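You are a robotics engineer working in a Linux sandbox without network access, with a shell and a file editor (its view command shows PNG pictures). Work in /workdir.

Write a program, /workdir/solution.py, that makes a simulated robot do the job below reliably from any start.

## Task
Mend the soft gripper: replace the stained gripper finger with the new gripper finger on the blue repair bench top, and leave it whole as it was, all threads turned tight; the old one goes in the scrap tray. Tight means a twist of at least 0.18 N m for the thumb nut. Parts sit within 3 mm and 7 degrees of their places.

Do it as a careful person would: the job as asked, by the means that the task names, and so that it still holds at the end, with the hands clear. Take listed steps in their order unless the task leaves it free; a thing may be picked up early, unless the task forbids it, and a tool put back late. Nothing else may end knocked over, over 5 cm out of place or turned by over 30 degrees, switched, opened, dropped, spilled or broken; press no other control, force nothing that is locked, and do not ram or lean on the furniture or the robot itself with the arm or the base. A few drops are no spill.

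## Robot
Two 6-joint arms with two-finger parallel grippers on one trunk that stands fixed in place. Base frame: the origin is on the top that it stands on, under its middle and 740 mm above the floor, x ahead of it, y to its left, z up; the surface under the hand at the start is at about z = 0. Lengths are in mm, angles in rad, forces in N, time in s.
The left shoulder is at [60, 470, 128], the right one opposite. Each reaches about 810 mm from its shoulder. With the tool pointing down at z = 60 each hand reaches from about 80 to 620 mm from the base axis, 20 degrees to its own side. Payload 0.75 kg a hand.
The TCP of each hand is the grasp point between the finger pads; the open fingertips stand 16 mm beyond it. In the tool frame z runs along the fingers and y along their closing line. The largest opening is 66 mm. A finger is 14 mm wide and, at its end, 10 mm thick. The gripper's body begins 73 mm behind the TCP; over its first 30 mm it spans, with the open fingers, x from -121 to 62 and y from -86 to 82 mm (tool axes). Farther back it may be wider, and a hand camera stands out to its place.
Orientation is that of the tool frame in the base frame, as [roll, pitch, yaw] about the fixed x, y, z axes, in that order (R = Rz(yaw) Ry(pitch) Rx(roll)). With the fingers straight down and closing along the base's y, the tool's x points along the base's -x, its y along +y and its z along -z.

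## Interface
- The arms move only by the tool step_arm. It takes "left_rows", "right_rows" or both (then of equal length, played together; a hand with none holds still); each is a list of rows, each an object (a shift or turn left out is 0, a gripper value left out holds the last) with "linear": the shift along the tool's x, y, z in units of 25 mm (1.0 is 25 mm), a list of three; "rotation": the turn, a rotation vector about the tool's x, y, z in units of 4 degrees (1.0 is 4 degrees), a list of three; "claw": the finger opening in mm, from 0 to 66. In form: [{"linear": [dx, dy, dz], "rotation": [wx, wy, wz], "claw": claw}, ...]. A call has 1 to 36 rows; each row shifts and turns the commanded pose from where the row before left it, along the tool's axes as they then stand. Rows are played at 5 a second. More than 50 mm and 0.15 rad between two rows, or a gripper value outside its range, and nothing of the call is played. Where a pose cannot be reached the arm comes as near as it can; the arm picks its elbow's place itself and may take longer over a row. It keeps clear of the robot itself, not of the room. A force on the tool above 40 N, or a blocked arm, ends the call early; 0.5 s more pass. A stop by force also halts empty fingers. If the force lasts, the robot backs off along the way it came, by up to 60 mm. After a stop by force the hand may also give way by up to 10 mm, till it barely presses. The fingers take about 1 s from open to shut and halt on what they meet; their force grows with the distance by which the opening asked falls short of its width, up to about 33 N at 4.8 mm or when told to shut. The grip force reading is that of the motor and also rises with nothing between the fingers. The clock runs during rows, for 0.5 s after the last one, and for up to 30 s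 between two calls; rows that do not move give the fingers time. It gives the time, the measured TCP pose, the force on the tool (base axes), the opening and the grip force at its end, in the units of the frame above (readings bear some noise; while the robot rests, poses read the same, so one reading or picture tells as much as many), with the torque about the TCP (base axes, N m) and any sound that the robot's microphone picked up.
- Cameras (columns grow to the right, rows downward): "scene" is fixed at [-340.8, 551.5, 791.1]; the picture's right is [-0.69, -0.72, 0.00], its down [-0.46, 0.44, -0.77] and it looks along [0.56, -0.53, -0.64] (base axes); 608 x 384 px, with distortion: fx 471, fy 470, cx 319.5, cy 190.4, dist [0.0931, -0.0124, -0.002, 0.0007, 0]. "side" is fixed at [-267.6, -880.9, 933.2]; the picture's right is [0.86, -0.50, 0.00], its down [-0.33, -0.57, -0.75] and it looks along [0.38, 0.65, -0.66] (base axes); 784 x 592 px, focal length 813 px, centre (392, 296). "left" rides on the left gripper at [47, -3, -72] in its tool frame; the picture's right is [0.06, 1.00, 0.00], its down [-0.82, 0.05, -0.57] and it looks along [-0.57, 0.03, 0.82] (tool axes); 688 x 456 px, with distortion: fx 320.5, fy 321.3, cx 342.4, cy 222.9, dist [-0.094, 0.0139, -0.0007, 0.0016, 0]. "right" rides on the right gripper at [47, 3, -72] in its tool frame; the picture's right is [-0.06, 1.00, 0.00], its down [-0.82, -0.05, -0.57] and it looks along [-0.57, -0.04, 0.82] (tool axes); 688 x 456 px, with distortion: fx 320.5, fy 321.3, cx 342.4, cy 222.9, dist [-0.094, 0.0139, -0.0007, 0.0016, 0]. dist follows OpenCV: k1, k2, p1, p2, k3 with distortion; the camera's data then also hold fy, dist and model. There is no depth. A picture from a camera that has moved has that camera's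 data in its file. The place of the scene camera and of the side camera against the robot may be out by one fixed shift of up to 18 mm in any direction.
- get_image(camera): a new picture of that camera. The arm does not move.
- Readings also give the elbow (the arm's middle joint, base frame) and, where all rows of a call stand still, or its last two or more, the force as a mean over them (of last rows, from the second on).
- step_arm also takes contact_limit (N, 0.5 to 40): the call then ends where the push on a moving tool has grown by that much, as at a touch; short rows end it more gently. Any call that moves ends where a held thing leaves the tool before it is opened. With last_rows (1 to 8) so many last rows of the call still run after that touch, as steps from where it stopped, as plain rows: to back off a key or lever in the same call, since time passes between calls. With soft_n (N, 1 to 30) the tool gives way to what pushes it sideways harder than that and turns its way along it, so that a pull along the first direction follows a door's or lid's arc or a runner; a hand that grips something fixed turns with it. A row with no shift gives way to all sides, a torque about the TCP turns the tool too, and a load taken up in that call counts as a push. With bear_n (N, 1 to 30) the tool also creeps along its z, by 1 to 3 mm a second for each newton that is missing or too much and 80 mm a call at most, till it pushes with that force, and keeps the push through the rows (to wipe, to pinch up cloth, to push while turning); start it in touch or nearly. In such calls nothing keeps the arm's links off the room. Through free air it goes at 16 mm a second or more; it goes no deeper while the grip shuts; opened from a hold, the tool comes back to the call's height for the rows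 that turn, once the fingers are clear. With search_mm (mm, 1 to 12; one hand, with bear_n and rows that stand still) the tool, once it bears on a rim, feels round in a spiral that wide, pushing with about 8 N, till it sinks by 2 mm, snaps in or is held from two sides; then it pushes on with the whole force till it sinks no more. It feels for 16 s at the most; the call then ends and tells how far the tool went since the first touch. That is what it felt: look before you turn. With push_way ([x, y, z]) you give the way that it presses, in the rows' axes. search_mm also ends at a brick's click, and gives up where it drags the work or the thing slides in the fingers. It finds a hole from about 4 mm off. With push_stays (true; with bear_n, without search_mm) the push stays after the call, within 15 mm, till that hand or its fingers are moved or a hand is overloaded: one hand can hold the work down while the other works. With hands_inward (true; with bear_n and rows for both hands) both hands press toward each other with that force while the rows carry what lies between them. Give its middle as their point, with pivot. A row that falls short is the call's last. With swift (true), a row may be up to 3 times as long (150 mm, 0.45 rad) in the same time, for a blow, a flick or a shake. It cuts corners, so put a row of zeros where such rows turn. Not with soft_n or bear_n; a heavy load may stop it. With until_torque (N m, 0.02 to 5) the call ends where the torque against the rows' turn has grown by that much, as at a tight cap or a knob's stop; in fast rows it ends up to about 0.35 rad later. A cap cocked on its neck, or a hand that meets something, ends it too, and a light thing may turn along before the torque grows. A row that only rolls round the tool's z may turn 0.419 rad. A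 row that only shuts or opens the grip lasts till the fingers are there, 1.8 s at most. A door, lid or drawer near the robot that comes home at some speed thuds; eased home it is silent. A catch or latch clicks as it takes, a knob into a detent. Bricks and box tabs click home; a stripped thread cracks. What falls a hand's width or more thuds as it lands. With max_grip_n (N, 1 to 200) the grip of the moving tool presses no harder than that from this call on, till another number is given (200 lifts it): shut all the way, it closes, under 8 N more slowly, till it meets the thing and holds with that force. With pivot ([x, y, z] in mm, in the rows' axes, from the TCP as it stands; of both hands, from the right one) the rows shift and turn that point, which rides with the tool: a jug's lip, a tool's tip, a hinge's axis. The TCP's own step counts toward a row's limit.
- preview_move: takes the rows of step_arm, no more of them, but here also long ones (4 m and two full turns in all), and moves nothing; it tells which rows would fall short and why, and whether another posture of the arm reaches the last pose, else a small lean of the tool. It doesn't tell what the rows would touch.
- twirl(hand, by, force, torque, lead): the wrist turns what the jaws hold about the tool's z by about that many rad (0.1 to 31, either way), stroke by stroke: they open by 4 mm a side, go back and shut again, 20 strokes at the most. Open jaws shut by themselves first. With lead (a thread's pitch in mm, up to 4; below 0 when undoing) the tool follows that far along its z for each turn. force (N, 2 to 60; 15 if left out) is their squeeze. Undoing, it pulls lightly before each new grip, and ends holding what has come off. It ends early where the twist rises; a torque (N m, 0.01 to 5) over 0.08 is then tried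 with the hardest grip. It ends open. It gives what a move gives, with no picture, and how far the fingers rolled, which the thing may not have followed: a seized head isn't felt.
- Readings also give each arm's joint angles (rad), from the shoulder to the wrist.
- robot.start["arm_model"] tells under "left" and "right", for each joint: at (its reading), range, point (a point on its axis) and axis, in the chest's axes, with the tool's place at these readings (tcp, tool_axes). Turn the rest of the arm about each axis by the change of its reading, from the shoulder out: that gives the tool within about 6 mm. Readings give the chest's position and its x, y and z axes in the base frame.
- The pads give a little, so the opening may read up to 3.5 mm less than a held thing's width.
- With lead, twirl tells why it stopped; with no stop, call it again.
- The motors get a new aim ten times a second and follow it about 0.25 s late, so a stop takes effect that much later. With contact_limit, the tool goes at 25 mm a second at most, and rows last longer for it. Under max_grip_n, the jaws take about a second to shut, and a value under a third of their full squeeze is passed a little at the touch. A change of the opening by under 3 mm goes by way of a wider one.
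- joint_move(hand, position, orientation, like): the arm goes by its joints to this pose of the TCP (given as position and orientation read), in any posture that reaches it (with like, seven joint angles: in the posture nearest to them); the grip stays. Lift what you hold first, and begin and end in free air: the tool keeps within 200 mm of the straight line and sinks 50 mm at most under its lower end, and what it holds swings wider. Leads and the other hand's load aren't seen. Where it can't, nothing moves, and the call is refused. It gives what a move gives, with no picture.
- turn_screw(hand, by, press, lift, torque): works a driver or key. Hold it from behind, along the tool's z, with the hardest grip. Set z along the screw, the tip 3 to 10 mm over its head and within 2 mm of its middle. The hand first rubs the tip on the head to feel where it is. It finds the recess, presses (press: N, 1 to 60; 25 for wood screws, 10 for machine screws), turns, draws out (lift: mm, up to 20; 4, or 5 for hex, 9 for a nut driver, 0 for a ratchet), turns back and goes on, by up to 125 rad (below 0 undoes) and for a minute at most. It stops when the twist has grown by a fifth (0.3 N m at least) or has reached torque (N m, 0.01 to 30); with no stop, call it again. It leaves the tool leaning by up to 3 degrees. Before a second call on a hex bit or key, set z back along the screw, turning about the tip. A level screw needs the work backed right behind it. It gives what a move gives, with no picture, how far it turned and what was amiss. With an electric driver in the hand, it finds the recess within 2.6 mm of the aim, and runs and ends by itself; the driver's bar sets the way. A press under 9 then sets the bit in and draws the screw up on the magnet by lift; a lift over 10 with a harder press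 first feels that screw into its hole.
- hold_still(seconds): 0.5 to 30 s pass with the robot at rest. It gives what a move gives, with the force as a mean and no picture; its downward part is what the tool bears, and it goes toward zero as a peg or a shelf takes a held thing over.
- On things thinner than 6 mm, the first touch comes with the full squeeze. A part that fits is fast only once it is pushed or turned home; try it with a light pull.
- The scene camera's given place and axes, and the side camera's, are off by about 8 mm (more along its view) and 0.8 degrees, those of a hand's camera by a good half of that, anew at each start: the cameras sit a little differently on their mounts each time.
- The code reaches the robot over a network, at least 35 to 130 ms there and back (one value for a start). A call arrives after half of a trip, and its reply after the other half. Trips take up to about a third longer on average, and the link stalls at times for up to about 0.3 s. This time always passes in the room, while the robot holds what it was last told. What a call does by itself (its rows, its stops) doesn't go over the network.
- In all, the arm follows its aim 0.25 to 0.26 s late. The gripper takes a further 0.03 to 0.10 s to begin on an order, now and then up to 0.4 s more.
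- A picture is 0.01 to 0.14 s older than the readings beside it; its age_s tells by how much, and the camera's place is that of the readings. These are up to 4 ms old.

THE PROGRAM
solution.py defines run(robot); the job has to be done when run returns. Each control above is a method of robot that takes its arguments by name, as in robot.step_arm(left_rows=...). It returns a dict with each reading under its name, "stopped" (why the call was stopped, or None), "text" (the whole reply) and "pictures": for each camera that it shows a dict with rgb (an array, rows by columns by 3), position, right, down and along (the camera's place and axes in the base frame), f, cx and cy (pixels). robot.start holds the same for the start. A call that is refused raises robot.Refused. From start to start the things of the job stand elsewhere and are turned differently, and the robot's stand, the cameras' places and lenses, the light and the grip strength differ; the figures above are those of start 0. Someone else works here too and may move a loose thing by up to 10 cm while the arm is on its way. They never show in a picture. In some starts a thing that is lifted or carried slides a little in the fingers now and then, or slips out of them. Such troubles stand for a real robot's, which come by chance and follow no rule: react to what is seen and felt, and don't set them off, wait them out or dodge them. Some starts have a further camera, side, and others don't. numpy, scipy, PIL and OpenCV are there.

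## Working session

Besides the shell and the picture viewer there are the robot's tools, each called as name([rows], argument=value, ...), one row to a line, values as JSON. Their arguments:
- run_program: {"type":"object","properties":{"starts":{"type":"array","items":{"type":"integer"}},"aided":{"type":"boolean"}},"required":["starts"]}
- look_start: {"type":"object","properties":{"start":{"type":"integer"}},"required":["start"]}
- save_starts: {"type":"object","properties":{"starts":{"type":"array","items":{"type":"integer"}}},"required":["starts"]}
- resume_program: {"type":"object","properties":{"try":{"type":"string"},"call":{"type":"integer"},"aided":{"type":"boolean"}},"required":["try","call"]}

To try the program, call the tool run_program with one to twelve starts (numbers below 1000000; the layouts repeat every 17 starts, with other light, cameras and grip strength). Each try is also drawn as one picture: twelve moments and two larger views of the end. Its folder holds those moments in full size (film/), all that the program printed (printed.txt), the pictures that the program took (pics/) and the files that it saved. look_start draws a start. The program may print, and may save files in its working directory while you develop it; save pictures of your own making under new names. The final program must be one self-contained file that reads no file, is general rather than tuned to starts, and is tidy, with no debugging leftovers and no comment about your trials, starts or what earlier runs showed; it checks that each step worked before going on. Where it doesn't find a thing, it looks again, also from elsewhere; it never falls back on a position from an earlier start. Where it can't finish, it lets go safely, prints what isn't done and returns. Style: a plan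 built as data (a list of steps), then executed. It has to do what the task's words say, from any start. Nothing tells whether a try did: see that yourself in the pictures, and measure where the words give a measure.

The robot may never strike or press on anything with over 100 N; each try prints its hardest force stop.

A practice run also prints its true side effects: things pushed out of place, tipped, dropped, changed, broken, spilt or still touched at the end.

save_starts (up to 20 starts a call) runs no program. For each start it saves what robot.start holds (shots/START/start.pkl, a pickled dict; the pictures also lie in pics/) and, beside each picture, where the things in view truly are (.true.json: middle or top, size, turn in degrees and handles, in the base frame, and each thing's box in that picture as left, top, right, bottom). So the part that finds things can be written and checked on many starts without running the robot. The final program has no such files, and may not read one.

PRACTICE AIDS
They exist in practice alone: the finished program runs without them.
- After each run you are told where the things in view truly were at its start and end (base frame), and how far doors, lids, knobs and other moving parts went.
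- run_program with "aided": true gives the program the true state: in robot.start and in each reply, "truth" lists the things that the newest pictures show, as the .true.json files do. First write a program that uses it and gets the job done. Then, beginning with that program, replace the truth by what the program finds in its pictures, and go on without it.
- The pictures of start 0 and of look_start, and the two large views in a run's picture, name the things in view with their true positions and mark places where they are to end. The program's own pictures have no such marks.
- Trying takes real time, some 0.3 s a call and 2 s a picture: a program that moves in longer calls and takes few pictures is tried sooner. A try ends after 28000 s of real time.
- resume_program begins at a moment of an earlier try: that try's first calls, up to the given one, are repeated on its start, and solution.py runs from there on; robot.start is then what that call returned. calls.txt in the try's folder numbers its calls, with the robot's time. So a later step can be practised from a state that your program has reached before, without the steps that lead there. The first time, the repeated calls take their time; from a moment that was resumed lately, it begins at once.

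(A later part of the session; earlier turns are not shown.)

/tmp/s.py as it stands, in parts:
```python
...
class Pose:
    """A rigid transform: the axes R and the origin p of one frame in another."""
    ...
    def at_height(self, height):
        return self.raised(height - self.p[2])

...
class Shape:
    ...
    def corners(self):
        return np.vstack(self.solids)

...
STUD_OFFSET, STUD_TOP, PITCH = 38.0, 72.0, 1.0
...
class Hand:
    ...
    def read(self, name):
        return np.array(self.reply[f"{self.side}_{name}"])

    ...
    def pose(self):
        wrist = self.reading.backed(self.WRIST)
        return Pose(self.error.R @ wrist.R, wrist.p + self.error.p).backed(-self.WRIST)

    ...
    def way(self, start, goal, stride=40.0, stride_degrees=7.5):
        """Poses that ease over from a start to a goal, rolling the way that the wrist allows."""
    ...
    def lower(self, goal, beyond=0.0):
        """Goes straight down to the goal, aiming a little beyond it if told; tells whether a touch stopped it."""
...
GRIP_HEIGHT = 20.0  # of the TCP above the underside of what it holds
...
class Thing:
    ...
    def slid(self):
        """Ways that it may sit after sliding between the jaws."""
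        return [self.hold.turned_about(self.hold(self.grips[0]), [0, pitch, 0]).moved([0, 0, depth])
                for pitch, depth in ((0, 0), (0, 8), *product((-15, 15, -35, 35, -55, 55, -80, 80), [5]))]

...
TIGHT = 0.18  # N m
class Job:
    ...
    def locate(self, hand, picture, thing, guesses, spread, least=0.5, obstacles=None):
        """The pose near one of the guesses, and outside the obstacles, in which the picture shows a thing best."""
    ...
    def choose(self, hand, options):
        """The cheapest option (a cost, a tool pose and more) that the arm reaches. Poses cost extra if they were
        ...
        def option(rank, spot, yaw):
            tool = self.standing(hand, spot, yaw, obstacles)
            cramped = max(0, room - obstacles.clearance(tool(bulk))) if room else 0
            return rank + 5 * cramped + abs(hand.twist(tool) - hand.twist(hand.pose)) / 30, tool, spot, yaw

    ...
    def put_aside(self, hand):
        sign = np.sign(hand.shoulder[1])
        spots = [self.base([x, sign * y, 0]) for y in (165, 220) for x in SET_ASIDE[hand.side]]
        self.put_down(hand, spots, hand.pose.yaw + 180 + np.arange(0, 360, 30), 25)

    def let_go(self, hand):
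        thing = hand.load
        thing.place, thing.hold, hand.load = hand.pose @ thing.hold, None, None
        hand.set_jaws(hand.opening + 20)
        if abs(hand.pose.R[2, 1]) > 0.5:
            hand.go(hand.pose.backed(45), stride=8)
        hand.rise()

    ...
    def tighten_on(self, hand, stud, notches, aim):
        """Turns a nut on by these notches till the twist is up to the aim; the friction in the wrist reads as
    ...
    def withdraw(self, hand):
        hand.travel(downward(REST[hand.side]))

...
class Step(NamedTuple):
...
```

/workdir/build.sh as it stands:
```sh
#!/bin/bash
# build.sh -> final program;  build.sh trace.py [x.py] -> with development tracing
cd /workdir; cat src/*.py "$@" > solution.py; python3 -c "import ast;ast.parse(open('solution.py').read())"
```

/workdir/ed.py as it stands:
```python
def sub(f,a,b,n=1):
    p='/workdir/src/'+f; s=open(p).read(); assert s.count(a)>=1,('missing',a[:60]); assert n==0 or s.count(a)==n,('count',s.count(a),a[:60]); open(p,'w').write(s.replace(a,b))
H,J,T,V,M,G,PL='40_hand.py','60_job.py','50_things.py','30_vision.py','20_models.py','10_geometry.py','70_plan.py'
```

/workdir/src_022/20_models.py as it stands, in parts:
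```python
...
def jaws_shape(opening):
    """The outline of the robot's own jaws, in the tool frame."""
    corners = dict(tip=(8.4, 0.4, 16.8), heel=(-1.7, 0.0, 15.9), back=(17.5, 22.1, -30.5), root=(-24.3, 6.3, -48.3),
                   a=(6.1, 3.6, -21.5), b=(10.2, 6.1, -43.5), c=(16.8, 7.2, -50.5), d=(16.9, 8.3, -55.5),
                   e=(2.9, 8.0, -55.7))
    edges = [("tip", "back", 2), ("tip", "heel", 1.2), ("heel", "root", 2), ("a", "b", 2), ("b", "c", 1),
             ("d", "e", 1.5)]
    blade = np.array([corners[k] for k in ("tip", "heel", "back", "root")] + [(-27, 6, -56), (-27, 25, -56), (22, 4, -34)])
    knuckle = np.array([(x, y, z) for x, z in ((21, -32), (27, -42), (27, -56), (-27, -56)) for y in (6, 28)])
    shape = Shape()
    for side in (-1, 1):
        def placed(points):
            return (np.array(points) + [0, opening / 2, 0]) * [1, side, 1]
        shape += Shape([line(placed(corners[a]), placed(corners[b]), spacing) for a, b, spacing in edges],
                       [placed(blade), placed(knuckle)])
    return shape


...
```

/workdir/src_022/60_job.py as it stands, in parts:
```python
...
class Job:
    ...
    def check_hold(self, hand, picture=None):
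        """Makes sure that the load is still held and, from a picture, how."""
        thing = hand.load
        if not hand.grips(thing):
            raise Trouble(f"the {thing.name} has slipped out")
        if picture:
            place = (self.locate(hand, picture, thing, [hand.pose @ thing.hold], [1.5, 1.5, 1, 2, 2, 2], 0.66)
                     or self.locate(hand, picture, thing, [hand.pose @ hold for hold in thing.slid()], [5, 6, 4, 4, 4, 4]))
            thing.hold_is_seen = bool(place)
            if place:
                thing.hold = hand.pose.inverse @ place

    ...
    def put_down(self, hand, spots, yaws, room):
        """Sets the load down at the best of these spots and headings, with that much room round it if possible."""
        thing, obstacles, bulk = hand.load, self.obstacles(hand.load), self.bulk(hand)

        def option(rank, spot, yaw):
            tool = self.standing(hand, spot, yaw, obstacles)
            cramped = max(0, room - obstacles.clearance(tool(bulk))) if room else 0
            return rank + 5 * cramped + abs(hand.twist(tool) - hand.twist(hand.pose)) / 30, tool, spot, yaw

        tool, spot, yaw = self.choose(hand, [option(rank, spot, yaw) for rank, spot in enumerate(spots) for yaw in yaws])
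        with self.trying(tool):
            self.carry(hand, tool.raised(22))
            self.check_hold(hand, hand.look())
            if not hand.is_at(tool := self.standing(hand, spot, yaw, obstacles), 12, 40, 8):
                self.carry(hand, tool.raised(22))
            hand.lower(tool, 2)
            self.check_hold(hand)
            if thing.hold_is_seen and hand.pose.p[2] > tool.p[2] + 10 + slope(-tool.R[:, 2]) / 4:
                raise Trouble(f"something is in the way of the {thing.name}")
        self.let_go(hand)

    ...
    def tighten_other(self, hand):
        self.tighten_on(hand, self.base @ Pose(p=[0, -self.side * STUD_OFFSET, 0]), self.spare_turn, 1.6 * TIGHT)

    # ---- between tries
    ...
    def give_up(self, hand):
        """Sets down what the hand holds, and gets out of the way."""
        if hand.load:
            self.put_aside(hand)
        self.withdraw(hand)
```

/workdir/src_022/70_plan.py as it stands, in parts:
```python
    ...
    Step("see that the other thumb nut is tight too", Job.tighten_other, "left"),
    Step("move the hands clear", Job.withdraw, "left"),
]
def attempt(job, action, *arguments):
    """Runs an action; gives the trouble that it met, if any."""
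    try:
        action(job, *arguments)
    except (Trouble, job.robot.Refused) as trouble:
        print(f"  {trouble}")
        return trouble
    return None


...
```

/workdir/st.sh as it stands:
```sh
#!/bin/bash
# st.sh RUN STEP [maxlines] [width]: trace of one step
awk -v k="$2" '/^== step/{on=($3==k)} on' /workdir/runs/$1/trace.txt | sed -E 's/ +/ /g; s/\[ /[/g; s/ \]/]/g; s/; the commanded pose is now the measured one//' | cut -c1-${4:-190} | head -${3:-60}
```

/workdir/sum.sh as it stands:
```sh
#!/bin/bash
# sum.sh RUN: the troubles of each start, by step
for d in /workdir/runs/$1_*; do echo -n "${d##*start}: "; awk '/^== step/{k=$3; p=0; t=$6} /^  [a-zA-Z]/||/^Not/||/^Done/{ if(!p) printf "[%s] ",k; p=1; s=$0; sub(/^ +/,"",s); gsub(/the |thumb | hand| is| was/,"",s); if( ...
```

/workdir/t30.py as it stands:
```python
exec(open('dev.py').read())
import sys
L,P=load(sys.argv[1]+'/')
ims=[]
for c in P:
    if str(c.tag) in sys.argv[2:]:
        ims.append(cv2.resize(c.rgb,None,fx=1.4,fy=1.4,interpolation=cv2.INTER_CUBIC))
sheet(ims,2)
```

```bash
cd /workdir && cat > e.py <<'EOF'
exec(open('ed.py').read())
sub(M,'''    blade = np.array([corners[k] for k in ("tip", "heel", "back", "root")] + [(-27, 6, -56), (-27, 25, -56), (22, 4, -34)])
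    knuckle = np.array([(x, y, z) for x, z in ((21, -32), (27, -42), (27, -56), (-27, -56)) for y in (6, 28)])
''','''    blade = [corners[k] for k in ("tip", "heel", "back", "root")] + [(-27, 6, -56), (-27, 25, -56), (22, 4, -34)]
    knuckle = [(x, y, z) for x, z in ((21, -32), (27, -42), (27, -56), (-27, -56)) for y in (6, 28)]
''')
sub(J,'''            place = (self.locate(hand, picture, thing, [hand.pose @ thing.hold], [1.5, 1.5, 1, 2, 2, 2], 0.66)
                     or self.locate(hand, picture, thing, [hand.pose @ hold for hold in thing.slid()], [5, 6, 4, 4, 4, 4]))
''','''            slid = [hand.pose @ hold for hold in thing.slid()]
            place = (self.locate(hand, picture, thing, [hand.pose @ thing.hold], [1.5, 1.5, 1, 2, 2, 2], 0.66)
                     or self.locate(hand, picture, thing, slid, [5, 6, 4, 4, 4, 4]))
''')
sub(J,'''        tool, spot, yaw = self.choose(hand, [option(rank, spot, yaw) for rank, spot in enumerate(spots) for yaw in yaws])
''','''        options = [option(rank, spot, yaw) for rank, spot in enumerate(spots) for yaw in yaws]
        tool, spot, yaw = self.choose(hand, options)
''')
sub(J,'''        """Sets down what the hand holds, and gets out of the way."""
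        if hand.load:
            self.put_aside(hand)
        self.withdraw(hand)
''','''        """Sets down what the hand holds, in a clear place or else right below, and gets out of the way."""
        if hand.load:
            with suppress(Trouble):
                self.put_aside(hand)
        if hand.load:
            hand.lower(hand.pose.at_height(GRIP_HEIGHT))
            self.let_go(hand)
        self.withdraw(hand)
''')
sub(J,'''        self.tighten_on(hand, self.base @ Pose(p=[0, -self.side * STUD_OFFSET, 0]), self.spare_turn, 1.6 * TIGHT)
''','''        stud = self.base @ Pose(p=[0, -self.side * STUD_OFFSET, 0])
        self.tighten_on(hand, stud, self.spare_turn, 1.6 * TIGHT)
''')
sub(PL,'''    Step("move the hands clear", Job.withdraw, "left"),''','''    Step("see that the stained finger still lies in the tray", Job.scrap, "right", "old", 6),
    Step("move the hands clear", Job.withdraw, "right"),''')
sub(PL,"except (Trouble, job.robot.Refused) as trouble:","except (Trouble, job.robot.Refused, ValueError) as trouble:")
EOF
python3 e.py; ./build.sh trace.py; awk 'length>120{print FILENAME": "FNR": "length": "$0}' src/*.py; rm -rf src_023; cp -r src src_023
```

```text
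(no output)
```

run_program(starts=[112,113,114,115,116,117,118,119,120,121,122,123])

```text
start 112: the program ran to its end; ended at 681 s after 393 calls; force stops 0; side effects: none; picture: runs/023_start112/film.png
truly, at the start (base frame, mm): gripper finger middle [139.0, 37.0, 40.0], turned 90.0 degrees; gripper finger middle [95.0, 153.0, 10.0], turned -58.0 degrees; clamp collar middle [182.0, 38.0, 57.0], turned -90.0 degrees; clamp collar middle [182.0, -38.0, 57.0], turned -90.0 degrees; thumb nut middle [182.0, 38.0, 72.0], turned -90.0 degrees; thumb nut middle [182.0, -38.0, 72.0], turned -90.0 degrees; stained gripper finger middle [138.0, -37.0, 40.0], turned -90.0 degrees; grip scrap top [120.0, -280.0, 4.0], turned -90.0 degrees; leaflet middle [457.0, 223.0, 133.0], turned -87.0 degrees; scrap tray middle [120.0, -280.0, 15.0], turned -90.0 degrees
truly, at the end (base frame, mm): gripper finger middle [139.0, 37.0, 40.0], turned 90.0 degrees; gripper finger middle [138.0, -36.0, 40.0], turned -91.0 degrees; clamp collar middle [182.0, 38.0, 57.0], turned -90.0 degrees; clamp collar middle [182.0, -37.0, 57.0], turned 167.0 degrees; thumb nut middle [182.0, 38.0, 72.0], turned -113.0 degrees; thumb nut middle [182.0, -38.0, 72.0], turned -1.0 degrees; stained gripper finger middle [125.0, -282.0, 14.0], turned -89.0 degrees; grip scrap top [120.0, -280.0, 4.0], turned -90.0 degrees; scrap tray middle [120.0, -280.0, 15.0], turned -90.0 degrees; leaflet middle [457.0, 223.0, 133.0], turned -87.0 degrees
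Done: the new finger is fitted, both thumb nuts are tight, and the stained finger lies in the scrap tray.

start 113: the program ran to its end; ended at 833 s after 710 calls; force stops 0; side effects: none; picture: runs/023_start113/film.png
truly, at the start (base frame, mm): gripper finger middle [138.0, 37.0, 40.0], turned 90.0 degrees; gripper finger middle [41.0, 224.0, 10.0], turned -180.0 degrees; clamp collar middle [182.0, 38.0, 57.0], turned -90.0 degrees; clamp collar middle [182.0, -38.0, 57.0], turned -90.0 degrees; thumb nut middle [182.0, 38.0, 72.0], turned -90.0 degrees; thumb nut middle [182.0, -38.0, 72.0], turned -90.0 degrees; stained gripper finger middle [138.0, -37.0, 40.0], turned -90.0 degrees; grip scrap top [120.0, -280.0, 4.0], turned -90.0 degrees; leaflet middle [391.0, 344.0, 133.0], turned -87.0 degrees; scrap tray middle [120.0, -280.0, 15.0], turned -90.0 degrees
truly, at the end (base frame, mm): gripper finger middle [138.0, 37.0, 40.0], turned 90.0 degrees; gripper finger middle [207.0, 170.0, 10.0], turned -78.0 degrees; clamp collar middle [182.0, 38.0, 57.0], turned -90.0 degrees; clamp collar middle [206.0, -167.0, 7.0], turned -177.0 degrees; thumb nut middle [182.0, 38.0, 72.0], turned -90.0 degrees; thumb nut middle [338.0, -167.0, 8.0], turned -137.0 degrees; stained gripper finger middle [124.0, -281.0, 14.0], turned -90.0 degrees; grip scrap top [120.0, -280.0, 4.0], turned -90.0 degrees; leaflet middle [391.0, 344.0, 133.0], turned -87.0 degrees; scrap tray middle [120.0, -280.0, 15.0], turned -90.0 degrees
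Not done: fit the new finger; put the collar back; start the thumb nut on its thread; run the thumb nut down;

start 114: the program ran to its end; ended at 688 s after 380 calls; force stops 0; side effects: none; picture: runs/023_start114/film.png
truly, at the start (base frame, mm): gripper finger middle [139.0, 37.0, 40.0], turned 90.0 degrees; gripper finger middle [86.0, 289.0, 10.0], turned -26.0 degrees; clamp collar middle [182.0, 38.0, 57.0], turned -90.0 degrees; clamp collar middle [182.0, -38.0, 57.0], turned -90.0 degrees; thumb nut middle [182.0, 38.0, 72.0], turned -90.0 degrees; thumb nut middle [182.0, -38.0, 72.0], turned -90.0 degrees; stained gripper finger middle [138.0, -37.0, 40.0], turned -90.0 degrees; grip scrap top [120.0, -280.0, 4.0], turned -90.0 degrees; leaflet middle [469.0, 223.0, 133.0], turned -99.0 degrees; scrap tray middle [120.0, -280.0, 15.0], turned -90.0 degrees
truly, at the end (base frame, mm): gripper finger middle [139.0, 37.0, 40.0], turned 90.0 degrees; gripper finger middle [139.0, -38.0, 40.0], turned -89.0 degrees; clamp collar middle [182.0, 38.0, 57.0], turned -90.0 degrees; clamp collar middle [182.0, -38.0, 57.0], turned -120.0 degrees; thumb nut middle [182.0, 38.0, 72.0], turned -113.0 degrees; thumb nut middle [182.0, -38.0, 72.0], turned 169.0 degrees; stained gripper finger middle [117.0, -278.0, 14.0], turned -89.0 degrees; grip scrap top [120.0, -280.0, 4.0], turned -90.0 degrees; scrap tray middle [120.0, -280.0, 15.0], turned -90.0 degrees; leaflet middle [469.0, 223.0, 133.0], turned -99.0 degrees
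Done: the new finger is fitted, both thumb nuts are tight, and the stained finger lies in the scrap tray.

start 115: the program ran to its end; ended at 784 s after 418 calls; force stops 0; side effects: none; picture: runs/023_start115/film.png
truly, at the start (base frame, mm): gripper finger middle [138.0, 37.0, 40.0], turned 90.0 degrees; gripper finger middle [159.0, 137.0, 10.0], turned 114.0 degrees; clamp collar middle [182.0, 38.0, 57.0], turned -90.0 degrees; clamp collar middle [182.0, -38.0, 57.0], turned -90.0 degrees; thumb nut middle [182.0, 38.0, 72.0], turned -90.0 degrees; thumb nut middle [182.0, -38.0, 72.0], turned -90.0 degrees; stained gripper finger middle [138.0, -37.0, 40.0], turned -90.0 degrees; grip scrap top [120.0, -280.0, 4.0], turned -90.0 degrees; scrap tray middle [120.0, -280.0, 15.0], turned -90.0 degrees; leaflet middle [389.0, 341.0, 133.0], turned -87.0 degrees
truly, at the end (base frame, mm): gripper finger middle [138.0, 37.0, 40.0], turned 90.0 degrees; gripper finger middle [139.0, -37.0, 40.0], turned -90.0 degrees; clamp collar middle [182.0, 38.0, 57.0], turned -90.0 degrees; clamp collar middle [182.0, -39.0, 57.0], turned 170.0 degrees; thumb nut middle [182.0, 38.0, 72.0], turned -113.0 degrees; thumb nut middle [182.0, -38.0, 72.0], turned 70.0 degrees; stained gripper finger middle [117.0, -279.0, 14.0], turned -89.0 degrees; grip scrap top [120.0, -280.0, 4.0], turned -90.0 degrees; leaflet middle [389.0, 341.0, 133.0], turned -87.0 degrees; scrap tray middle [120.0, -280.0, 15.0], turned -90.0 degrees
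Done: the new finger is fitted, both thumb nuts are tight, and the stained finger lies in the scrap tray.

start 116: the program ran to its end; ended at 555 s after 328 calls; force stops 0; side effects: none; picture: runs/023_start116/film.png
truly, at the start (base frame, mm): gripper finger middle [139.0, 37.0, 40.0], turned 90.0 degrees; gripper finger middle [44.0, 289.0, 10.0], turned -108.0 degrees; clamp collar middle [182.0, 38.0, 57.0], turned -90.0 degrees; clamp collar middle [182.0, -38.0, 57.0], turned -90.0 degrees; thumb nut middle [182.0, 38.0, 72.0], turned -90.0 degrees; thumb nut middle [182.0, -38.0, 72.0], turned -90.0 degrees; stained gripper finger middle [138.0, -37.0, 40.0], turned -90.0 degrees; grip scrap top [120.0, -280.0, 4.0], turned -90.0 degrees; leaflet middle [505.0, 278.0, 133.0], turned -89.0 degrees; scrap tray middle [120.0, -280.0, 15.0], turned -90.0 degrees
truly, at the end (base frame, mm): gripper finger middle [139.0, 37.0, 40.0], turned 90.0 degrees; gripper finger middle [138.0, -37.0, 40.0], turned -90.0 degrees; clamp collar middle [182.0, 38.0, 57.0], turned -90.0 degrees; clamp collar middle [182.0, -38.0, 57.0], turned -121.0 degrees; thumb nut middle [182.0, 38.0, 72.0], turned -113.0 degrees; thumb nut middle [182.0, -38.0, 72.0], turned -147.0 degrees; stained gripper finger middle [116.0, -280.0, 14.0], turned -89.0 degrees; grip scrap top [120.0, -280.0, 4.0], turned -90.0 degrees; scrap tray middle [120.0, -280.0, 15.0], turned -90.0 degrees; leaflet middle [505.0, 278.0, 133.0], turned -89.0 degrees
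Done: the new finger is fitted, both thumb nuts are tight, and the stained finger lies in the scrap tray.

start 117: the program ran to its end; ended at 732 s after 398 calls; force stops 0; side effects: none; picture: runs/023_start117/film.png
truly, at the start (base frame, mm): gripper finger middle [139.0, 87.0, 40.0], turned 90.0 degrees; gripper finger middle [309.0, 183.0, 10.0], turned 97.0 degrees; clamp collar middle [182.0, 88.0, 57.0], turned -90.0 degrees; clamp collar middle [182.0, 12.0, 57.0], turned -90.0 degrees; thumb nut middle [182.0, 88.0, 72.0], turned -90.0 degrees; thumb nut middle [182.0, 12.0, 72.0], turned -90.0 degrees; stained gripper finger middle [139.0, 13.0, 40.0], turned -90.0 degrees; grip scrap top [120.0, -230.0, 4.0], turned -90.0 degrees; leaflet middle [519.0, 359.0, 133.0], turned -91.0 degrees; scrap tray middle [120.0, -230.0, 15.0], turned -90.0 degrees
truly, at the end (base frame, mm): gripper finger middle [139.0, 87.0, 40.0], turned 90.0 degrees; gripper finger middle [139.0, 13.0, 40.0], turned -90.0 degrees; clamp collar middle [182.0, 88.0, 57.0], turned -90.0 degrees; clamp collar middle [182.0, 12.0, 57.0], turned 179.0 degrees; thumb nut middle [182.0, 88.0, 72.0], turned -111.0 degrees; thumb nut middle [182.0, 12.0, 72.0], turned -150.0 degrees; stained gripper finger middle [120.0, -230.0, 14.0], turned -88.0 degrees; grip scrap top [120.0, -230.0, 4.0], turned -90.0 degrees; scrap tray middle [120.0, -230.0, 15.0], turned -90.0 degrees; leaflet middle [519.0, 359.0, 133.0], turned -91.0 degrees
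Done: the new finger is fitted, both thumb nuts are tight, and the stained finger lies in the scrap tray.

start 118: the program ran to its end; ended at 623 s after 356 calls; force stops 0; side effects: none; picture: runs/023_start118/film.png
truly, at the start (base frame, mm): gripper finger middle [139.0, 37.0, 40.0], turned 90.0 degrees; gripper finger middle [138.0, 168.0, 10.0], turned 113.0 degrees; clamp collar middle [182.0, 38.0, 57.0], turned -90.0 degrees; clamp collar middle [182.0, -38.0, 57.0], turned -90.0 degrees; thumb nut middle [182.0, 38.0, 72.0], turned -90.0 degrees; thumb nut middle [182.0, -38.0, 72.0], turned -90.0 degrees; stained gripper finger middle [138.0, -37.0, 40.0], turned -90.0 degrees; grip scrap top [120.0, -280.0, 4.0], turned -90.0 degrees; leaflet middle [475.0, 210.0, 133.0], turned -80.0 degrees; scrap tray middle [120.0, -280.0, 15.0], turned -90.0 degrees
truly, at the end (base frame, mm): gripper finger middle [139.0, 37.0, 40.0], turned 90.0 degrees; gripper finger middle [138.0, -37.0, 40.0], turned -90.0 degrees; clamp collar middle [182.0, 38.0, 57.0], turned -90.0 degrees; clamp collar middle [182.0, -38.0, 57.0], turned -120.0 degrees; thumb nut middle [182.0, 38.0, 72.0], turned -113.0 degrees; thumb nut middle [182.0, -38.0, 72.0], turned 163.0 degrees; stained gripper finger middle [115.0, -280.0, 14.0], turned -89.0 degrees; grip scrap top [120.0, -280.0, 4.0], turned -90.0 degrees; scrap tray middle [120.0, -280.0, 15.0], turned -90.0 degrees; leaflet middle [475.0, 210.0, 133.0], turned -80.0 degrees
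Done: the new finger is fitted, both thumb nuts are tight, and the stained finger lies in the scrap tray.

start 119: the program ran to its end; ended at 573 s after 325 calls; force stops 0; side effects: none; picture: runs/023_start119/film.png
truly, at the start (base frame, mm): gripper finger middle [139.0, 37.0, 40.0], turned 90.0 degrees; gripper finger middle [216.0, 254.0, 10.0], turned 141.0 degrees; clamp collar middle [182.0, 38.0, 57.0], turned -90.0 degrees; clamp collar middle [182.0, -38.0, 57.0], turned -90.0 degrees; thumb nut middle [182.0, 38.0, 72.0], turned -90.0 degrees; thumb nut middle [182.0, -38.0, 72.0], turned -90.0 degrees; stained gripper finger middle [138.0, -37.0, 40.0], turned -90.0 degrees; grip scrap top [120.0, -280.0, 4.0], turned -90.0 degrees; scrap tray middle [120.0, -280.0, 15.0], turned -90.0 degrees; leaflet middle [486.0, 320.0, 133.0], turned -84.0 degrees
truly, at the end (base frame, mm): gripper finger middle [139.0, 37.0, 40.0], turned 90.0 degrees; gripper finger middle [139.0, -37.0, 40.0], turned -90.0 degrees; clamp collar middle [182.0, 38.0, 57.0], turned -90.0 degrees; clamp collar middle [182.0, -39.0, 57.0], turned 180.0 degrees; thumb nut middle [182.0, 38.0, 72.0], turned -113.0 degrees; thumb nut middle [182.0, -38.0, 72.0], turned -111.0 degrees; stained gripper finger middle [127.0, -278.0, 14.0], turned -90.0 degrees; grip scrap top [120.0, -280.0, 4.0], turned -90.0 degrees; scrap tray middle [120.0, -280.0, 15.0], turned -90.0 degrees; leaflet middle [486.0, 320.0, 133.0], turned -84.0 degrees
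Done: the new finger is fitted, both thumb nuts are tight, and the stained finger lies in the scrap tray.

start 120: the program ran to its end; ended at 658 s after 342 calls; force stops 0; side effects: none; picture: runs/023_start120/film.png
truly, at the start (base frame, mm): gripper finger middle [138.0, 37.0, 40.0], turned 90.0 degrees; gripper finger middle [170.0, 170.0, 10.0], turned 66.0 degrees; clamp collar middle [182.0, 38.0, 57.0], turned -90.0 degrees; clamp collar middle [182.0, -38.0, 57.0], turned -90.0 degrees; thumb nut middle [182.0, 38.0, 72.0], turned -90.0 degrees; thumb nut middle [182.0, -38.0, 72.0], turned -90.0 degrees; stained gripper finger middle [138.0, -37.0, 40.0], turned -90.0 degrees; grip scrap top [120.0, -280.0, 4.0], turned -90.0 degrees; leaflet middle [486.0, 252.0, 133.0], turned -83.0 degrees; scrap tray middle [120.0, -280.0, 15.0], turned -90.0 degrees
truly, at the end (base frame, mm): gripper finger middle [138.0, 37.0, 40.0], turned 90.0 degrees; gripper finger middle [139.0, -36.0, 40.0], turned -91.0 degrees; clamp collar middle [182.0, 38.0, 57.0], turned -90.0 degrees; clamp collar middle [183.0, -38.0, 57.0], turned -76.0 degrees; thumb nut middle [182.0, 38.0, 72.0], turned -90.0 degrees; thumb nut middle [182.0, -38.0, 77.0], turned -102.0 degrees; stained gripper finger middle [127.0, -279.0, 14.0], turned -91.0 degrees; grip scrap top [120.0, -280.0, 4.0], turned -90.0 degrees; scrap tray middle [120.0, -280.0, 15.0], turned -90.0 degrees; leaflet middle [486.0, 252.0, 133.0], turned -83.0 degrees
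Not done: turn the thumb nut tight; see that the other thumb nut is tight too; see that the stained finger sti

start 121: the program ran to its end; ended at 448 s after 245 calls; force stops 0; side effects: none; picture: runs/023_start121/film.png
truly, at the start (base frame, mm): gripper finger middle [139.0, 37.0, 40.0], turned 90.0 degrees; gripper finger middle [291.0, 162.0, 10.0], turned 77.0 degrees; clamp collar middle [182.0, 38.0, 57.0], turned -90.0 degrees; clamp collar middle [182.0, -38.0, 57.0], turned -90.0 degrees; thumb nut middle [182.0, 38.0, 72.0], turned -90.0 degrees; thumb nut middle [182.0, -38.0, 72.0], turned -90.0 degrees; stained gripper finger middle [138.0, -37.0, 40.0], turned -90.0 degrees; grip scrap top [120.0, -280.0, 4.0], turned -90.0 degrees; scrap tray middle [120.0, -280.0, 15.0], turned -90.0 degrees; leaflet middle [485.0, 359.0, 133.0], turned -91.0 degrees
truly, at the end (base frame, mm): gripper finger middle [139.0, 37.0, 40.0], turned 90.0 degrees; gripper finger middle [139.0, -37.0, 40.0], turned -90.0 degrees; clamp collar middle [182.0, 38.0, 57.0], turned -90.0 degrees; clamp collar middle [182.0, -39.0, 57.0], turned -91.0 degrees; thumb nut middle [182.0, 38.0, 72.0], turned -90.0 degrees; thumb nut middle [182.0, -38.0, 77.0], turned -65.0 degrees; stained gripper finger middle [115.0, -278.0, 14.0], turned -88.0 degrees; grip scrap top [120.0, -280.0, 4.0], turned -90.0 degrees; scrap tray middle [120.0, -280.0, 15.0], turned -90.0 degrees; leaflet middle [485.0, 359.0, 133.0], turned -91.0 degrees
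Not done: turn the thumb nut tight; see that the other thumb nut is tight too; see that the stained finger sti

start 122: the program ran to its end; ended at 661 s after 360 calls; force stops 0; side effects: none; picture: runs/023_start122/film.png
truly, at the start (base frame, mm): gripper finger middle [139.0, 37.0, 40.0], turned 90.0 degrees; gripper finger middle [46.0, 310.0, 10.0], turned 121.0 degrees; clamp collar middle [182.0, 38.0, 57.0], turned -90.0 degrees; clamp collar middle [182.0, -38.0, 57.0], turned -90.0 degrees; thumb nut middle [182.0, 38.0, 72.0], turned -90.0 degrees; thumb nut middle [182.0, -38.0, 72.0], turned -90.0 degrees; stained gripper finger middle [138.0, -37.0, 40.0], turned -90.0 degrees; grip scrap top [120.0, -280.0, 4.0], turned -90.0 degrees; leaflet middle [423.0, 210.0, 133.0], turned -89.0 degrees; scrap tray middle [120.0, -280.0, 15.0], turned -90.0 degrees
truly, at the end (base frame, mm): gripper finger middle [139.0, 37.0, 40.0], turned 90.0 degrees; gripper finger middle [139.0, -38.0, 40.0], turned -89.0 degrees; clamp collar middle [182.0, 38.0, 57.0], turned -90.0 degrees; clamp collar middle [183.0, -38.0, 57.0], turned -165.0 degrees; thumb nut middle [182.0, 38.0, 72.0], turned -112.0 degrees; thumb nut middle [182.0, -38.0, 72.0], turned -109.0 degrees; stained gripper finger middle [131.0, -282.0, 14.0], turned -90.0 degrees; grip scrap top [120.0, -280.0, 4.0], turned -90.0 degrees; scrap tray middle [120.0, -280.0, 15.0], turned -90.0 degrees; leaflet middle [423.0, 210.0, 133.0], turned -89.0 degrees
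Done: the new finger is fitted, both thumb nuts are tight, and the stained finger lies in the scrap tray.

start 123: the program ran to its end; ended at 603 s after 342 calls; force stops 0; side effects: none; picture: runs/023_start123/film.png
truly, at the start (base frame, mm): gripper finger middle [139.0, 37.0, 40.0], turned 90.0 degrees; gripper finger middle [101.0, 242.0, 10.0], turned 129.0 degrees; clamp collar middle [182.0, 38.0, 57.0], turned -90.0 degrees; clamp collar middle [182.0, -38.0, 57.0], turned -90.0 degrees; thumb nut middle [182.0, 38.0, 72.0], turned -90.0 degrees; thumb nut middle [182.0, -38.0, 72.0], turned -90.0 degrees; stained gripper finger middle [138.0, -37.0, 40.0], turned -90.0 degrees; grip scrap top [120.0, -280.0, 4.0], turned -90.0 degrees; leaflet middle [410.0, 310.0, 133.0], turned -86.0 degrees; scrap tray middle [120.0, -280.0, 15.0], turned -90.0 degrees
truly, at the end (base frame, mm): gripper finger middle [139.0, 37.0, 40.0], turned 90.0 degrees; gripper finger middle [138.0, -37.0, 40.0], turned -90.0 degrees; clamp collar middle [182.0, 38.0, 57.0], turned -90.0 degrees; clamp collar middle [182.0, -38.0, 57.0], turned 179.0 degrees; thumb nut middle [182.0, 38.0, 72.0], turned -114.0 degrees; thumb nut middle [182.0, -38.0, 72.0], turned -155.0 degrees; stained gripper finger middle [124.0, -283.0, 14.0], turned -90.0 degrees; grip scrap top [120.0, -280.0, 4.0], turned -90.0 degrees; scrap tray middle [120.0, -280.0, 15.0], turned -90.0 degrees; leaflet middle [410.0, 310.0, 133.0], turned -86.0 degrees
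Done: the new finger is fitted, both thumb nuts are tight, and the stained finger lies in the scrap tray.
```

```bash
cd /workdir; ./sum.sh 023; for s in 120 121; do echo "--- $s"; ./st.sh 023_start$s 13 200 170 | tail -14;  ./st.sh 023_start$s 14 40 170;  ./st.sh 023_start$s 15 9 170; done
```

```text
112: [6] right stopped on its way; [11] jaws do not get round new fing; [18] Done: new finger fitted, both ; t=676
113: [11] left stopped on its way; new finger not seen from close; left stopped on its way; new finger does not get well i; left stopped on its way; left arm does not reach there; left stopped on its way; +left arm does not reach there; +++Not done: fit new finger; put ; t=214
114: [18] Done: new finger fitted, both ; t=683
115: [13] right stopped on its way; +[18] Done: new finger fitted, both ; t=779
116: [18] Done: new finger fitted, both ; t=549
117: [7] jaws missed collar; [18] Done: new finger fitted, both ; t=728
118: [8] stained finger not in tray; [18] Done: new finger fitted, both ; t=618
119: [18] Done: new finger fitted, both ; t=569
120: [12] collar does not go home; [14] soft gripper not seen; [15] nut not down on collar; ++Not done: turn nut tight; see ; t=612
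121: [15] nut not down on collar; ++Not done: turn nut tight; see ; t=406
122: [12] jaws missed collar; [18] Done: new finger fitted, both ; t=656
123: [18] Done: new finger fitted, both ; t=597
--- 120
 289 537s shift r [192.8 -45.2 98.2] gap [1.9 -0.2 1.8] [0.4 -0.2 -0.1] F[-0.5 0. -3.3] Tz-0.03 w24.2/33 load@stud[-1.9 -0.6 76.2]
 290 538s shift r [192.8 -45.2 98.2] gap [-0.6 -1.1 -3.1] [-0.5 -0. -0.1] F[1.1 4.7 -1.4] Tz-0.02 w24.2/33 load@stud[0.7 0.7 81.1]
 291 540s shift r [192.8 -45.2 98.2] gap [-0.8 0.1 -1.1] [-0.3 0.1 0.] F[0.1 1. 0.] Tz0.01 w24.2/33 load@stud[0.9 -0.6 79.1]
 292 542s lower r [192.8 -45.2 88.2] gap [0.7 -0.6 -1.3] [-0.3 0.2 -0.1] F[1.2 1.3 1.3] Tz-0.01 w24.3/33 load@stud[-0.6 0.1 69.3]
 293 542s settle [191.9 -45.2 88.8] F[0.4 0.5 -3.] Tz0.03 w24.3/33 load@stud[-0.8 -0.4 68.6]
 TEXT ['the right tool went since the first touch: [-0.4, -0.1, 0.0]']
 295 561s settle [191.5 -45.3 88.8] F[0.8 -0.1 -1.3] Tz0.00 w24.2/32 load@stud[-1.1 -0.5 68.6]
 295 561s bear 6 3 {'search_mm': 3} [191.5 -45.3 88.8] F[0.8 -0.1 -1.3] Tz0.00 w24.2/32 load@stud[-1.1 -0.5 68.6]
 297 566s settle [192.9 -45.7 87.2] F[0.1 1. -2.3] Tz0.00 w24.3/33 load@stud[-1.3 -0. 67.]
 297 566s bear 4 16 {'until_torque': 0.15} [192.9 -45.7 87.2] F[0.1 1. -2.3] Tz0.00 w24.3/33 load@stud[-1.3 -0. 67.]
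 299 568s settle [192.9 -45.7 87.2] F[-0.1 1.1 -2.6] Tz0.00 w24.3/32 load@stud[-1.3 -0.1 67.]
 299 568s bear -4 7 {} [192.9 -45.7 87.2] F[-0.1 1.1 -2.6] Tz0.00 w24.3/32 load@stud[-1.3 -0.1 67.]
 300 570s jaws 44.3 [193.1 -46.2 87.4] F[-0.3 0.4 -0.2] Tz-0.01 w44.2/0
 301 571s shift r [193.1 -46.2 130.] gap [0.1 0.9 4.6] [0.7 -0.2 0.] F[0.5 0. -1.8] Tz0.00 w44.2/0
== step 14 call 301 t=571 run the thumb nut down
 302 573s jaws 46 [193.1 -46.6 127.6] F[1.2 2.7 -1.6] Tz0.04 w46.5/0
 304 588s shift r [194. -43. 130.] gap [-1. -3. -4.8] [-0.7 0.3 0.3] F[0.1 1.2 -0.5] Tz0.01 w46.5/0
 305 588s sight False 0.52/422 0.53/435 0.51/421 [1.7 1.7 -0.2] [13.2 -11.7 -0.1]
 the soft gripper is not seen
 306 592s jaws 66.0 [195. -39.9 135.2] F[1.7 5.8 0.4] Tz0.03 w66.2/0
 307 593s jaws 46 [194.8 -40.4 135.4] F[0.3 0.8 -1.] Tz-0.01 w46.1/0
 308 593s sight True 0.53/432 0.52/421 0.57/423 [-1.3 3.8 0.2] [23.9 3.4 1.6]
 308 593s locate thumb nut 0.67/70 [194.6 -42.2 77.] -0.0 tilt 0.2 
 309 598s shift r [194. -43. 107.] gap [0.7 2.8 1.1] [0.7 -0.3 -0.2] F[1.3 4.8 -0.2] Tz-0.02 w46.1/0
 310 599s shift r [194. -43. 107.] gap [-0.2 -0.3 1.4] [-0.3 0.1 -0.2] F[0.6 2.9 0.2] Tz0.03 w46.1/0
 311 601s lower r [194. -43. 89.] gap [-1.2 -1.6 -6.8] [-1.3 0.5 0.4] F[0.8 1.7 1.7] Tz0.00 w46.1/0
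 312 602s lower r [194. -43. 89.] gap [0.4 1.8 1.1] [0.6 -0.1 0.1] F[-0.4 -4. 0.2] Tz0.03 w46.1/0
 313 603s jaws 38 [193.1 -44.6 87.9] F[-0.5 -0.9 0.2] Tz-0.01 w38.1/0
 314 604s roll 0 {} [193.1 -44.5 87.9] twist 160 F[-1.5 -2.1 0.5] Tz-0.02 w38.1/0
 315 606s jaws 0 [192.2 -44. 87.9] F[-1. -4.9 -0.9] Tz0.02 w25.2/10
 STOP 316 stopped in row 4 (right hand): the torque grew by the amount asked
 317 609s settle [188.4 -38.3 87.7] F[-0.7 -1.9 0.1] Tz-0.01 w25.1/10
 317 609s roll 320 {'until_torque': 0.1} [188.4 -38.3 87.7] twist 98 F[-0.7 -1.9 0.1] Tz-0.01 w25.1/10
 318 610s jaws 46 [188.1 -38. 87.7] F[-0.7 0.4 -0.2] Tz-0.02 w46.5/0
 319 612s shift r [188.1 -38. 130.] gap [-0. -4.2 3.7] [0.4 -0.4 -0.2] F[-0.3 0. -2.8] Tz0.02 w46.5/0
== step 15 call 319 t=612 turn the thumb nut tight
 320 613s jaws 46 [188.1 -33.7 126.8] F[-0.2 -0.7 -2.7] Tz0.03 w46.5/0
 321 617s shift r [194. -43. 130.] gap [0.4 -0.7 -2.5] [-0.4 0.1 -0.4] F[2.4 5.2 0.5] Tz0.02 w46.5/0
 322 617s sight True 0.62/542 0.58/547 0.62/541 [1.3 2.7 0.8] [19.1 -11.3 2.1]
 322 617s locate thumb nut 0.74/69 [195. -43.7 76.7] -0.0 tilt 0.1 
 323 622s shift r [194. -43. 106.7] gap [0.9 2.3 -0.7] [-0.3 -0.1 0.5] F[-1.2 -4.5 -1.2] Tz-0.01 w46.5/0
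 324 623s shift r [194. -43. 106.7] gap [-0.7 -1.3 0.4] [-0.3 0.2 -0.] F[-1.7 -4. -1.] Tz0.01 w46.5/0
 325 624s shift r [194. -43. 106.7] gap [0.3 0.1 0.3] [0.2 -0.1 -0.] F[-0.2 0.9 -1.6] Tz0.02 w46.5/0
 326 626s lower r [194. -43. 88.7] gap [-0.3 -0.5 -1.4] [-0.2 0.1 -0.1] F[-0.6 0.1 0.9] Tz0.00 w46.5/0
--- 121
 195 350s locate thumb nut 0.74/49 [306.7 -173.4 25.2] 0.2 tilt 0.7 hold [-1.5 -0.1 -2.] [-0.3 -0.1] 
 196 352s shift r [308. -172.7 110.] gap [-1.7 -2.2 0.9] [0. 0. 0.] F[0.8 0. -3.1] Tz-0.03 w24.8/33
 197 355s shift r [160.8 -36.2 110.] gap [-0.5 0.6 -6.7] [-1. 1.2 0.1] F[-1.8 -3.7 -1.9] Tz-0.02 w24.8/33 load@stud[0.9 -0.2 98.6]
 198 355s sight True 0.64/325 0.65/322 [-1.4 -4. 5.9] [-31.8 9.6 0.5]
 198 355s locate thumb nut 0.75/49 [160.3 -38. 107.1] 26.7 tilt 1.8 hold [-1.6 0. -2.2] [-1.3 0.5] 
 199 358s shift r [160.8 -36.1 95.8] gap [-0.2 -0.3 -1.2] [-0.1 0. 0.] F[-0.3 1.6 0.9] Tz-0.01 w24.8/33 load@stud[0.2 0.4 79.2]
 200 360s lower r [160.8 -36.1 85.8] gap [-0.2 0.5 -1.2] [-0.2 0. 0.1] F[0.4 -1.1 8.5] Tz0.01 w24.8/33 load@stud[0.2 -0.4 69.2]
 201 360s settle [160.8 -36.6 87.1] F[-0.4 0.1 0.7] Tz0.00 w24.8/32 load@stud[0.1 -0.4 69.3]
 203 365s settle [160.4 -36.4 85.6] F[0.3 -0.4 0.3] Tz-0.02 w24.2/33 load@stud[0.4 -0.5 67.7]
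 203 365s bear 4 16 {'until_torque': 0.15} [160.4 -36.4 85.6] F[0.3 -0.4 0.3] Tz-0.02 w24.2/33 load@stud[0.4 -0.5 67.7]
 205 368s settle [160.5 -36.5 85.5] F[1.2 0.1 2.5] Tz0.02 w24.2/33 load@stud[0.5 -0.5 67.7]
 205 368s bear -4 7 {} [160.5 -36.5 85.5] F[1.2 0.1 2.5] Tz0.02 w24.2/33 load@stud[0.5 -0.5 67.7]
 206 369s jaws 44.2 [160.2 -36. 85.5] F[0. 1.1 0.5] Tz0.03 w44.6/0
 207 370s shift r [160.2 -36. 130.] gap [0.4 0.2 4.3] [0.5 -0.1 0.3] F[0.3 0. -2.2] Tz0.01 w44.6/0
== step 14 call 207 t=370 run the thumb nut down
 208 372s jaws 46 [159.7 -36. 126.4] F[0.7 1.9 -1.9] Tz0.00 w46.4/0
 210 386s shift r [159.9 -37.4 130.] gap [1.6 -0.9 -7.1] [-1.3 0.3 0.1] F[-2.2 -5.1 -1.3] Tz-0.01 w46.4/0
 211 386s sight True 0.56/413 0.55/413 0.58/417 [-4.6 -1.4 6.] [-18.6 26.2 1.4]
 211 386s locate thumb nut 0.58/69 [160.3 -35.6 76.7] -2.6 tilt 0.2 
 212 390s shift r [159.9 -37.4 106.7] gap [-3.3 -0.4 5.4] [0.8 -0.4 0.1] F[2. 4.7 -0.5] Tz-0.02 w46.4/0
 213 392s shift r [159.9 -37.4 106.7] gap [0.1 0. -6.] [-0.7 0. 0.1] F[0.2 4.8 -0.6] Tz-0.01 w46.4/0
 214 393s shift r [159.9 -37.4 106.7] gap [0. -0.7 -3.2] [-0.5 0.3 -0.3] F[0.5 -1.3 1.4] Tz-0.03 w46.4/0
 215 395s lower r [159.9 -37.4 88.7] gap [0.7 -0.3 -0.5] [-0.1 -0. -0.2] F[0.5 0.4 2.] Tz0.00 w46.4/0
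 216 396s jaws 38 [158.4 -37. 87.6] F[-0.5 -0.4 0.5] Tz0.00 w38.3/0
 217 397s roll 0 {} [158.4 -37.1 87.4] twist 160 F[-1.3 -1.3 1.1] Tz-0.01 w38.3/0
 218 399s jaws 0 [160.5 -37.7 86.7] F[0.9 -1.1 2.] Tz-0.06 w24.6/9
 STOP 219 stopped in row 5 (right hand): the held thing left the tool
 220 402s settle [143.3 -31. 86.3] F[0.9 0.4 -0.5] Tz0.03 w0.0/2
 220 402s roll 320 {'until_torque': 0.1} [143.3 -31. 86.3] twist 80 F[0.9 0.4 -0.5] Tz0.03 w0.0/2
 221 404s jaws 46 [142.8 -32.4 86.5] F[-0.4 0.9 0.1] Tz0.03 w46.1/0
 222 406s shift r [142.8 -32.4 130.] gap [0.6 0.6 2.9] [0.8 -0.2 -0.2] F[-0.5 1.7 -3.3] Tz-0.01 w46.1/0
== step 15 call 222 t=406 turn the thumb nut tight
 223 406s jaws 46 [142.1 -32.9 127.5] F[0.3 -0.3 -2.8] Tz-0.02 w46.1/0
 224 410s shift r [159.9 -37.4 130.] gap [1. -1.9 -1.] [-0.4 0.1 -0.2] F[1.4 3.8 -0.2] Tz0.00 w46.1/0
 225 410s sight True 0.58/540 0.58/544 0.60/542 [-1.4 -4.5 6.1] [-31.1 8.3 1.9]
 225 410s locate thumb nut 0.74/69 [160.4 -37.4 77.9] -2.6 tilt 0.1 
 226 414s shift r [159.9 -37.4 107.9] gap [0.3 3.1 1.2] [0.1 0. 0.] F[-1.2 -3.8 -0.9] Tz0.02 w46.1/0
 227 415s shift r [159.9 -37.4 107.9] gap [-0.2 0.5 0.3] [-0. 0. 0.] F[-2. -4.5 -1.5] Tz-0.01 w46.1/0
 228 417s lower r [159.9 -37.4 89.9] gap [-1. -0.2 -1.4] [0.2 0.1 0.3] F[-0.2 0.2 1.5] Tz0.00 w46.1/0
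 the thumb nut is not down on the collar
```

```bash
cd /workdir && for d in runs/02[23]_*; do echo -n "${d##*start}: "; awk '/^== step/{k=$3} / sight /{m=0; for(i=5;i<=7;i++) if($i~/\//){split($i,a,"/"); if(a[1]>m)m=a[1]}; printf "%s:%s ",k,substr(m,3)}' $d/trace.txt; echo; done; python3 t30.py 023_start121 211 225 198 
```

```text
100: 2:75 3:78 5:79 7:71 8:68 11:82 11:88 11:79 11:81 11:73 11:72 11:70 12:70 12:68 13:60 13:60 14:60 15:69 16:79 
101: 2:84 3:78 5:79 7:77 8:74 11:73 11:74 12:71 12:75 13:65 14:65 15:74 16:78 
102: 2:84 3:74 5:81 7:78 8:73 11:66 11:67 12:73 12:73 13:70 14:67 15:75 16:75 
103: 2:83 3:79 5:79 7:77 8:75 11:77 11:77 12:74 12:71 13:67 14:64 15:66 16:69 
104: 2:83 3:75 5:80 7:77 8:71 11:72 11:82 11:75 11:64 11:65 12:70 12:72 13:81 13:69 13:68 14:62 15:73 16:76 
105: 2:71 3:79 5:77 7:69 8:69 11:82 11:78 11:73 11:71 12:64 12:65 12:65 12:65 13:65 14:60 15:70 16:71 
106: 2:79 3:78 5:79 7:76 8:72 11:78 11:84 11:72 12:68 12:64 13:64 14:66 15:70 16:72 
107: 2:83 3:69 5:80 7:76 8:72 11:70 11:67 12:71 12:75 13:71 14:67 15:74 16:78 
108: 2:84 3:80 5:82 7:77 8:74 11:84 11:89 11:75 11:72 11:76 12:76 12:75 13:69 14:69 15:77 16:80 
109: 2:74 3:77 5:77 7:71 8:71 11:78 11:64 12:64 12:64 13:57 14:61 15:64 16:64 
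110: 2:66 3:83 5:74 7:66 8:64 11:78 11:78 11:76 12:66 12:64 13:68 13:64 14:57 15:66 16:77 
111: 2:81 3:79 5:79 7:76 8:76 11:78 11:76 11:78 11:76 11:74 12:68 12:70 12:68 13:71 14:68 15:74 16:74 
112: 2:76 3:82 5:78 7:72 8:69 11:71 11:74 11:75 11:73 12:65 12:65 13:65 14:64 15:70 16:71 
113: 2:79 3:80 5:80 7:74 8:70 11:86 11:90 11:83 11:89 11:88 11:90 11:67 
114: 2:76 3:79 5:77 7:73 8:71 11:82 11:75 11:68 12:68 12:67 13:75 13:87 13:62 14:60 15:64 16:76 
115: 2:83 3:80 5:83 7:77 8:76 11:85 11:92 11:71 11:81 11:73 12:74 12:73 13:68 14:68 15:70 16:77 
116: 2:72 3:75 5:77 7:70 8:69 11:84 11:70 12:69 12:72 13:68 14:66 15:72 16:76 
117: 2:77 3:79 5:82 7:75 7:72 7:64 8:66 11:82 11:90 11:75 11:79 11:78 11:75 12:72 12:71 13:69 13:69 14:67 15:75 16:75 
118: 2:84 3:77 5:79 7:81 8:75 11:74 11:73 12:77 12:77 13:68 14:65 15:77 16:78 
119: 2:81 3:81 5:78 7:75 8:72 11:75 11:71 12:71 12:71 13:67 14:61 15:73 16:79 
120: 2:72 3:75 5:77 7:69 8:69 11:78 11:65 12:66 12:65 12:65 12:64 13:61 13:62 14:53 14:57 15:62 15:60 15:59 
121: 2:72 3:83 5:77 7:68 8:67 11:82 11:86 11:77 11:75 12:66 12:63 13:65 14:58 15:60 15:59 15:58 
122: 2:83 3:81 5:80 7:79 8:75 11:91 11:79 11:74 12:73 12:70 13:66 14:62 15:68 16:76 
123: 2:79 3:73 5:80 7:74 8:72 11:74 11:75 11:71 12:73 12:74 13:70 14:71 15:78 16:75 
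```

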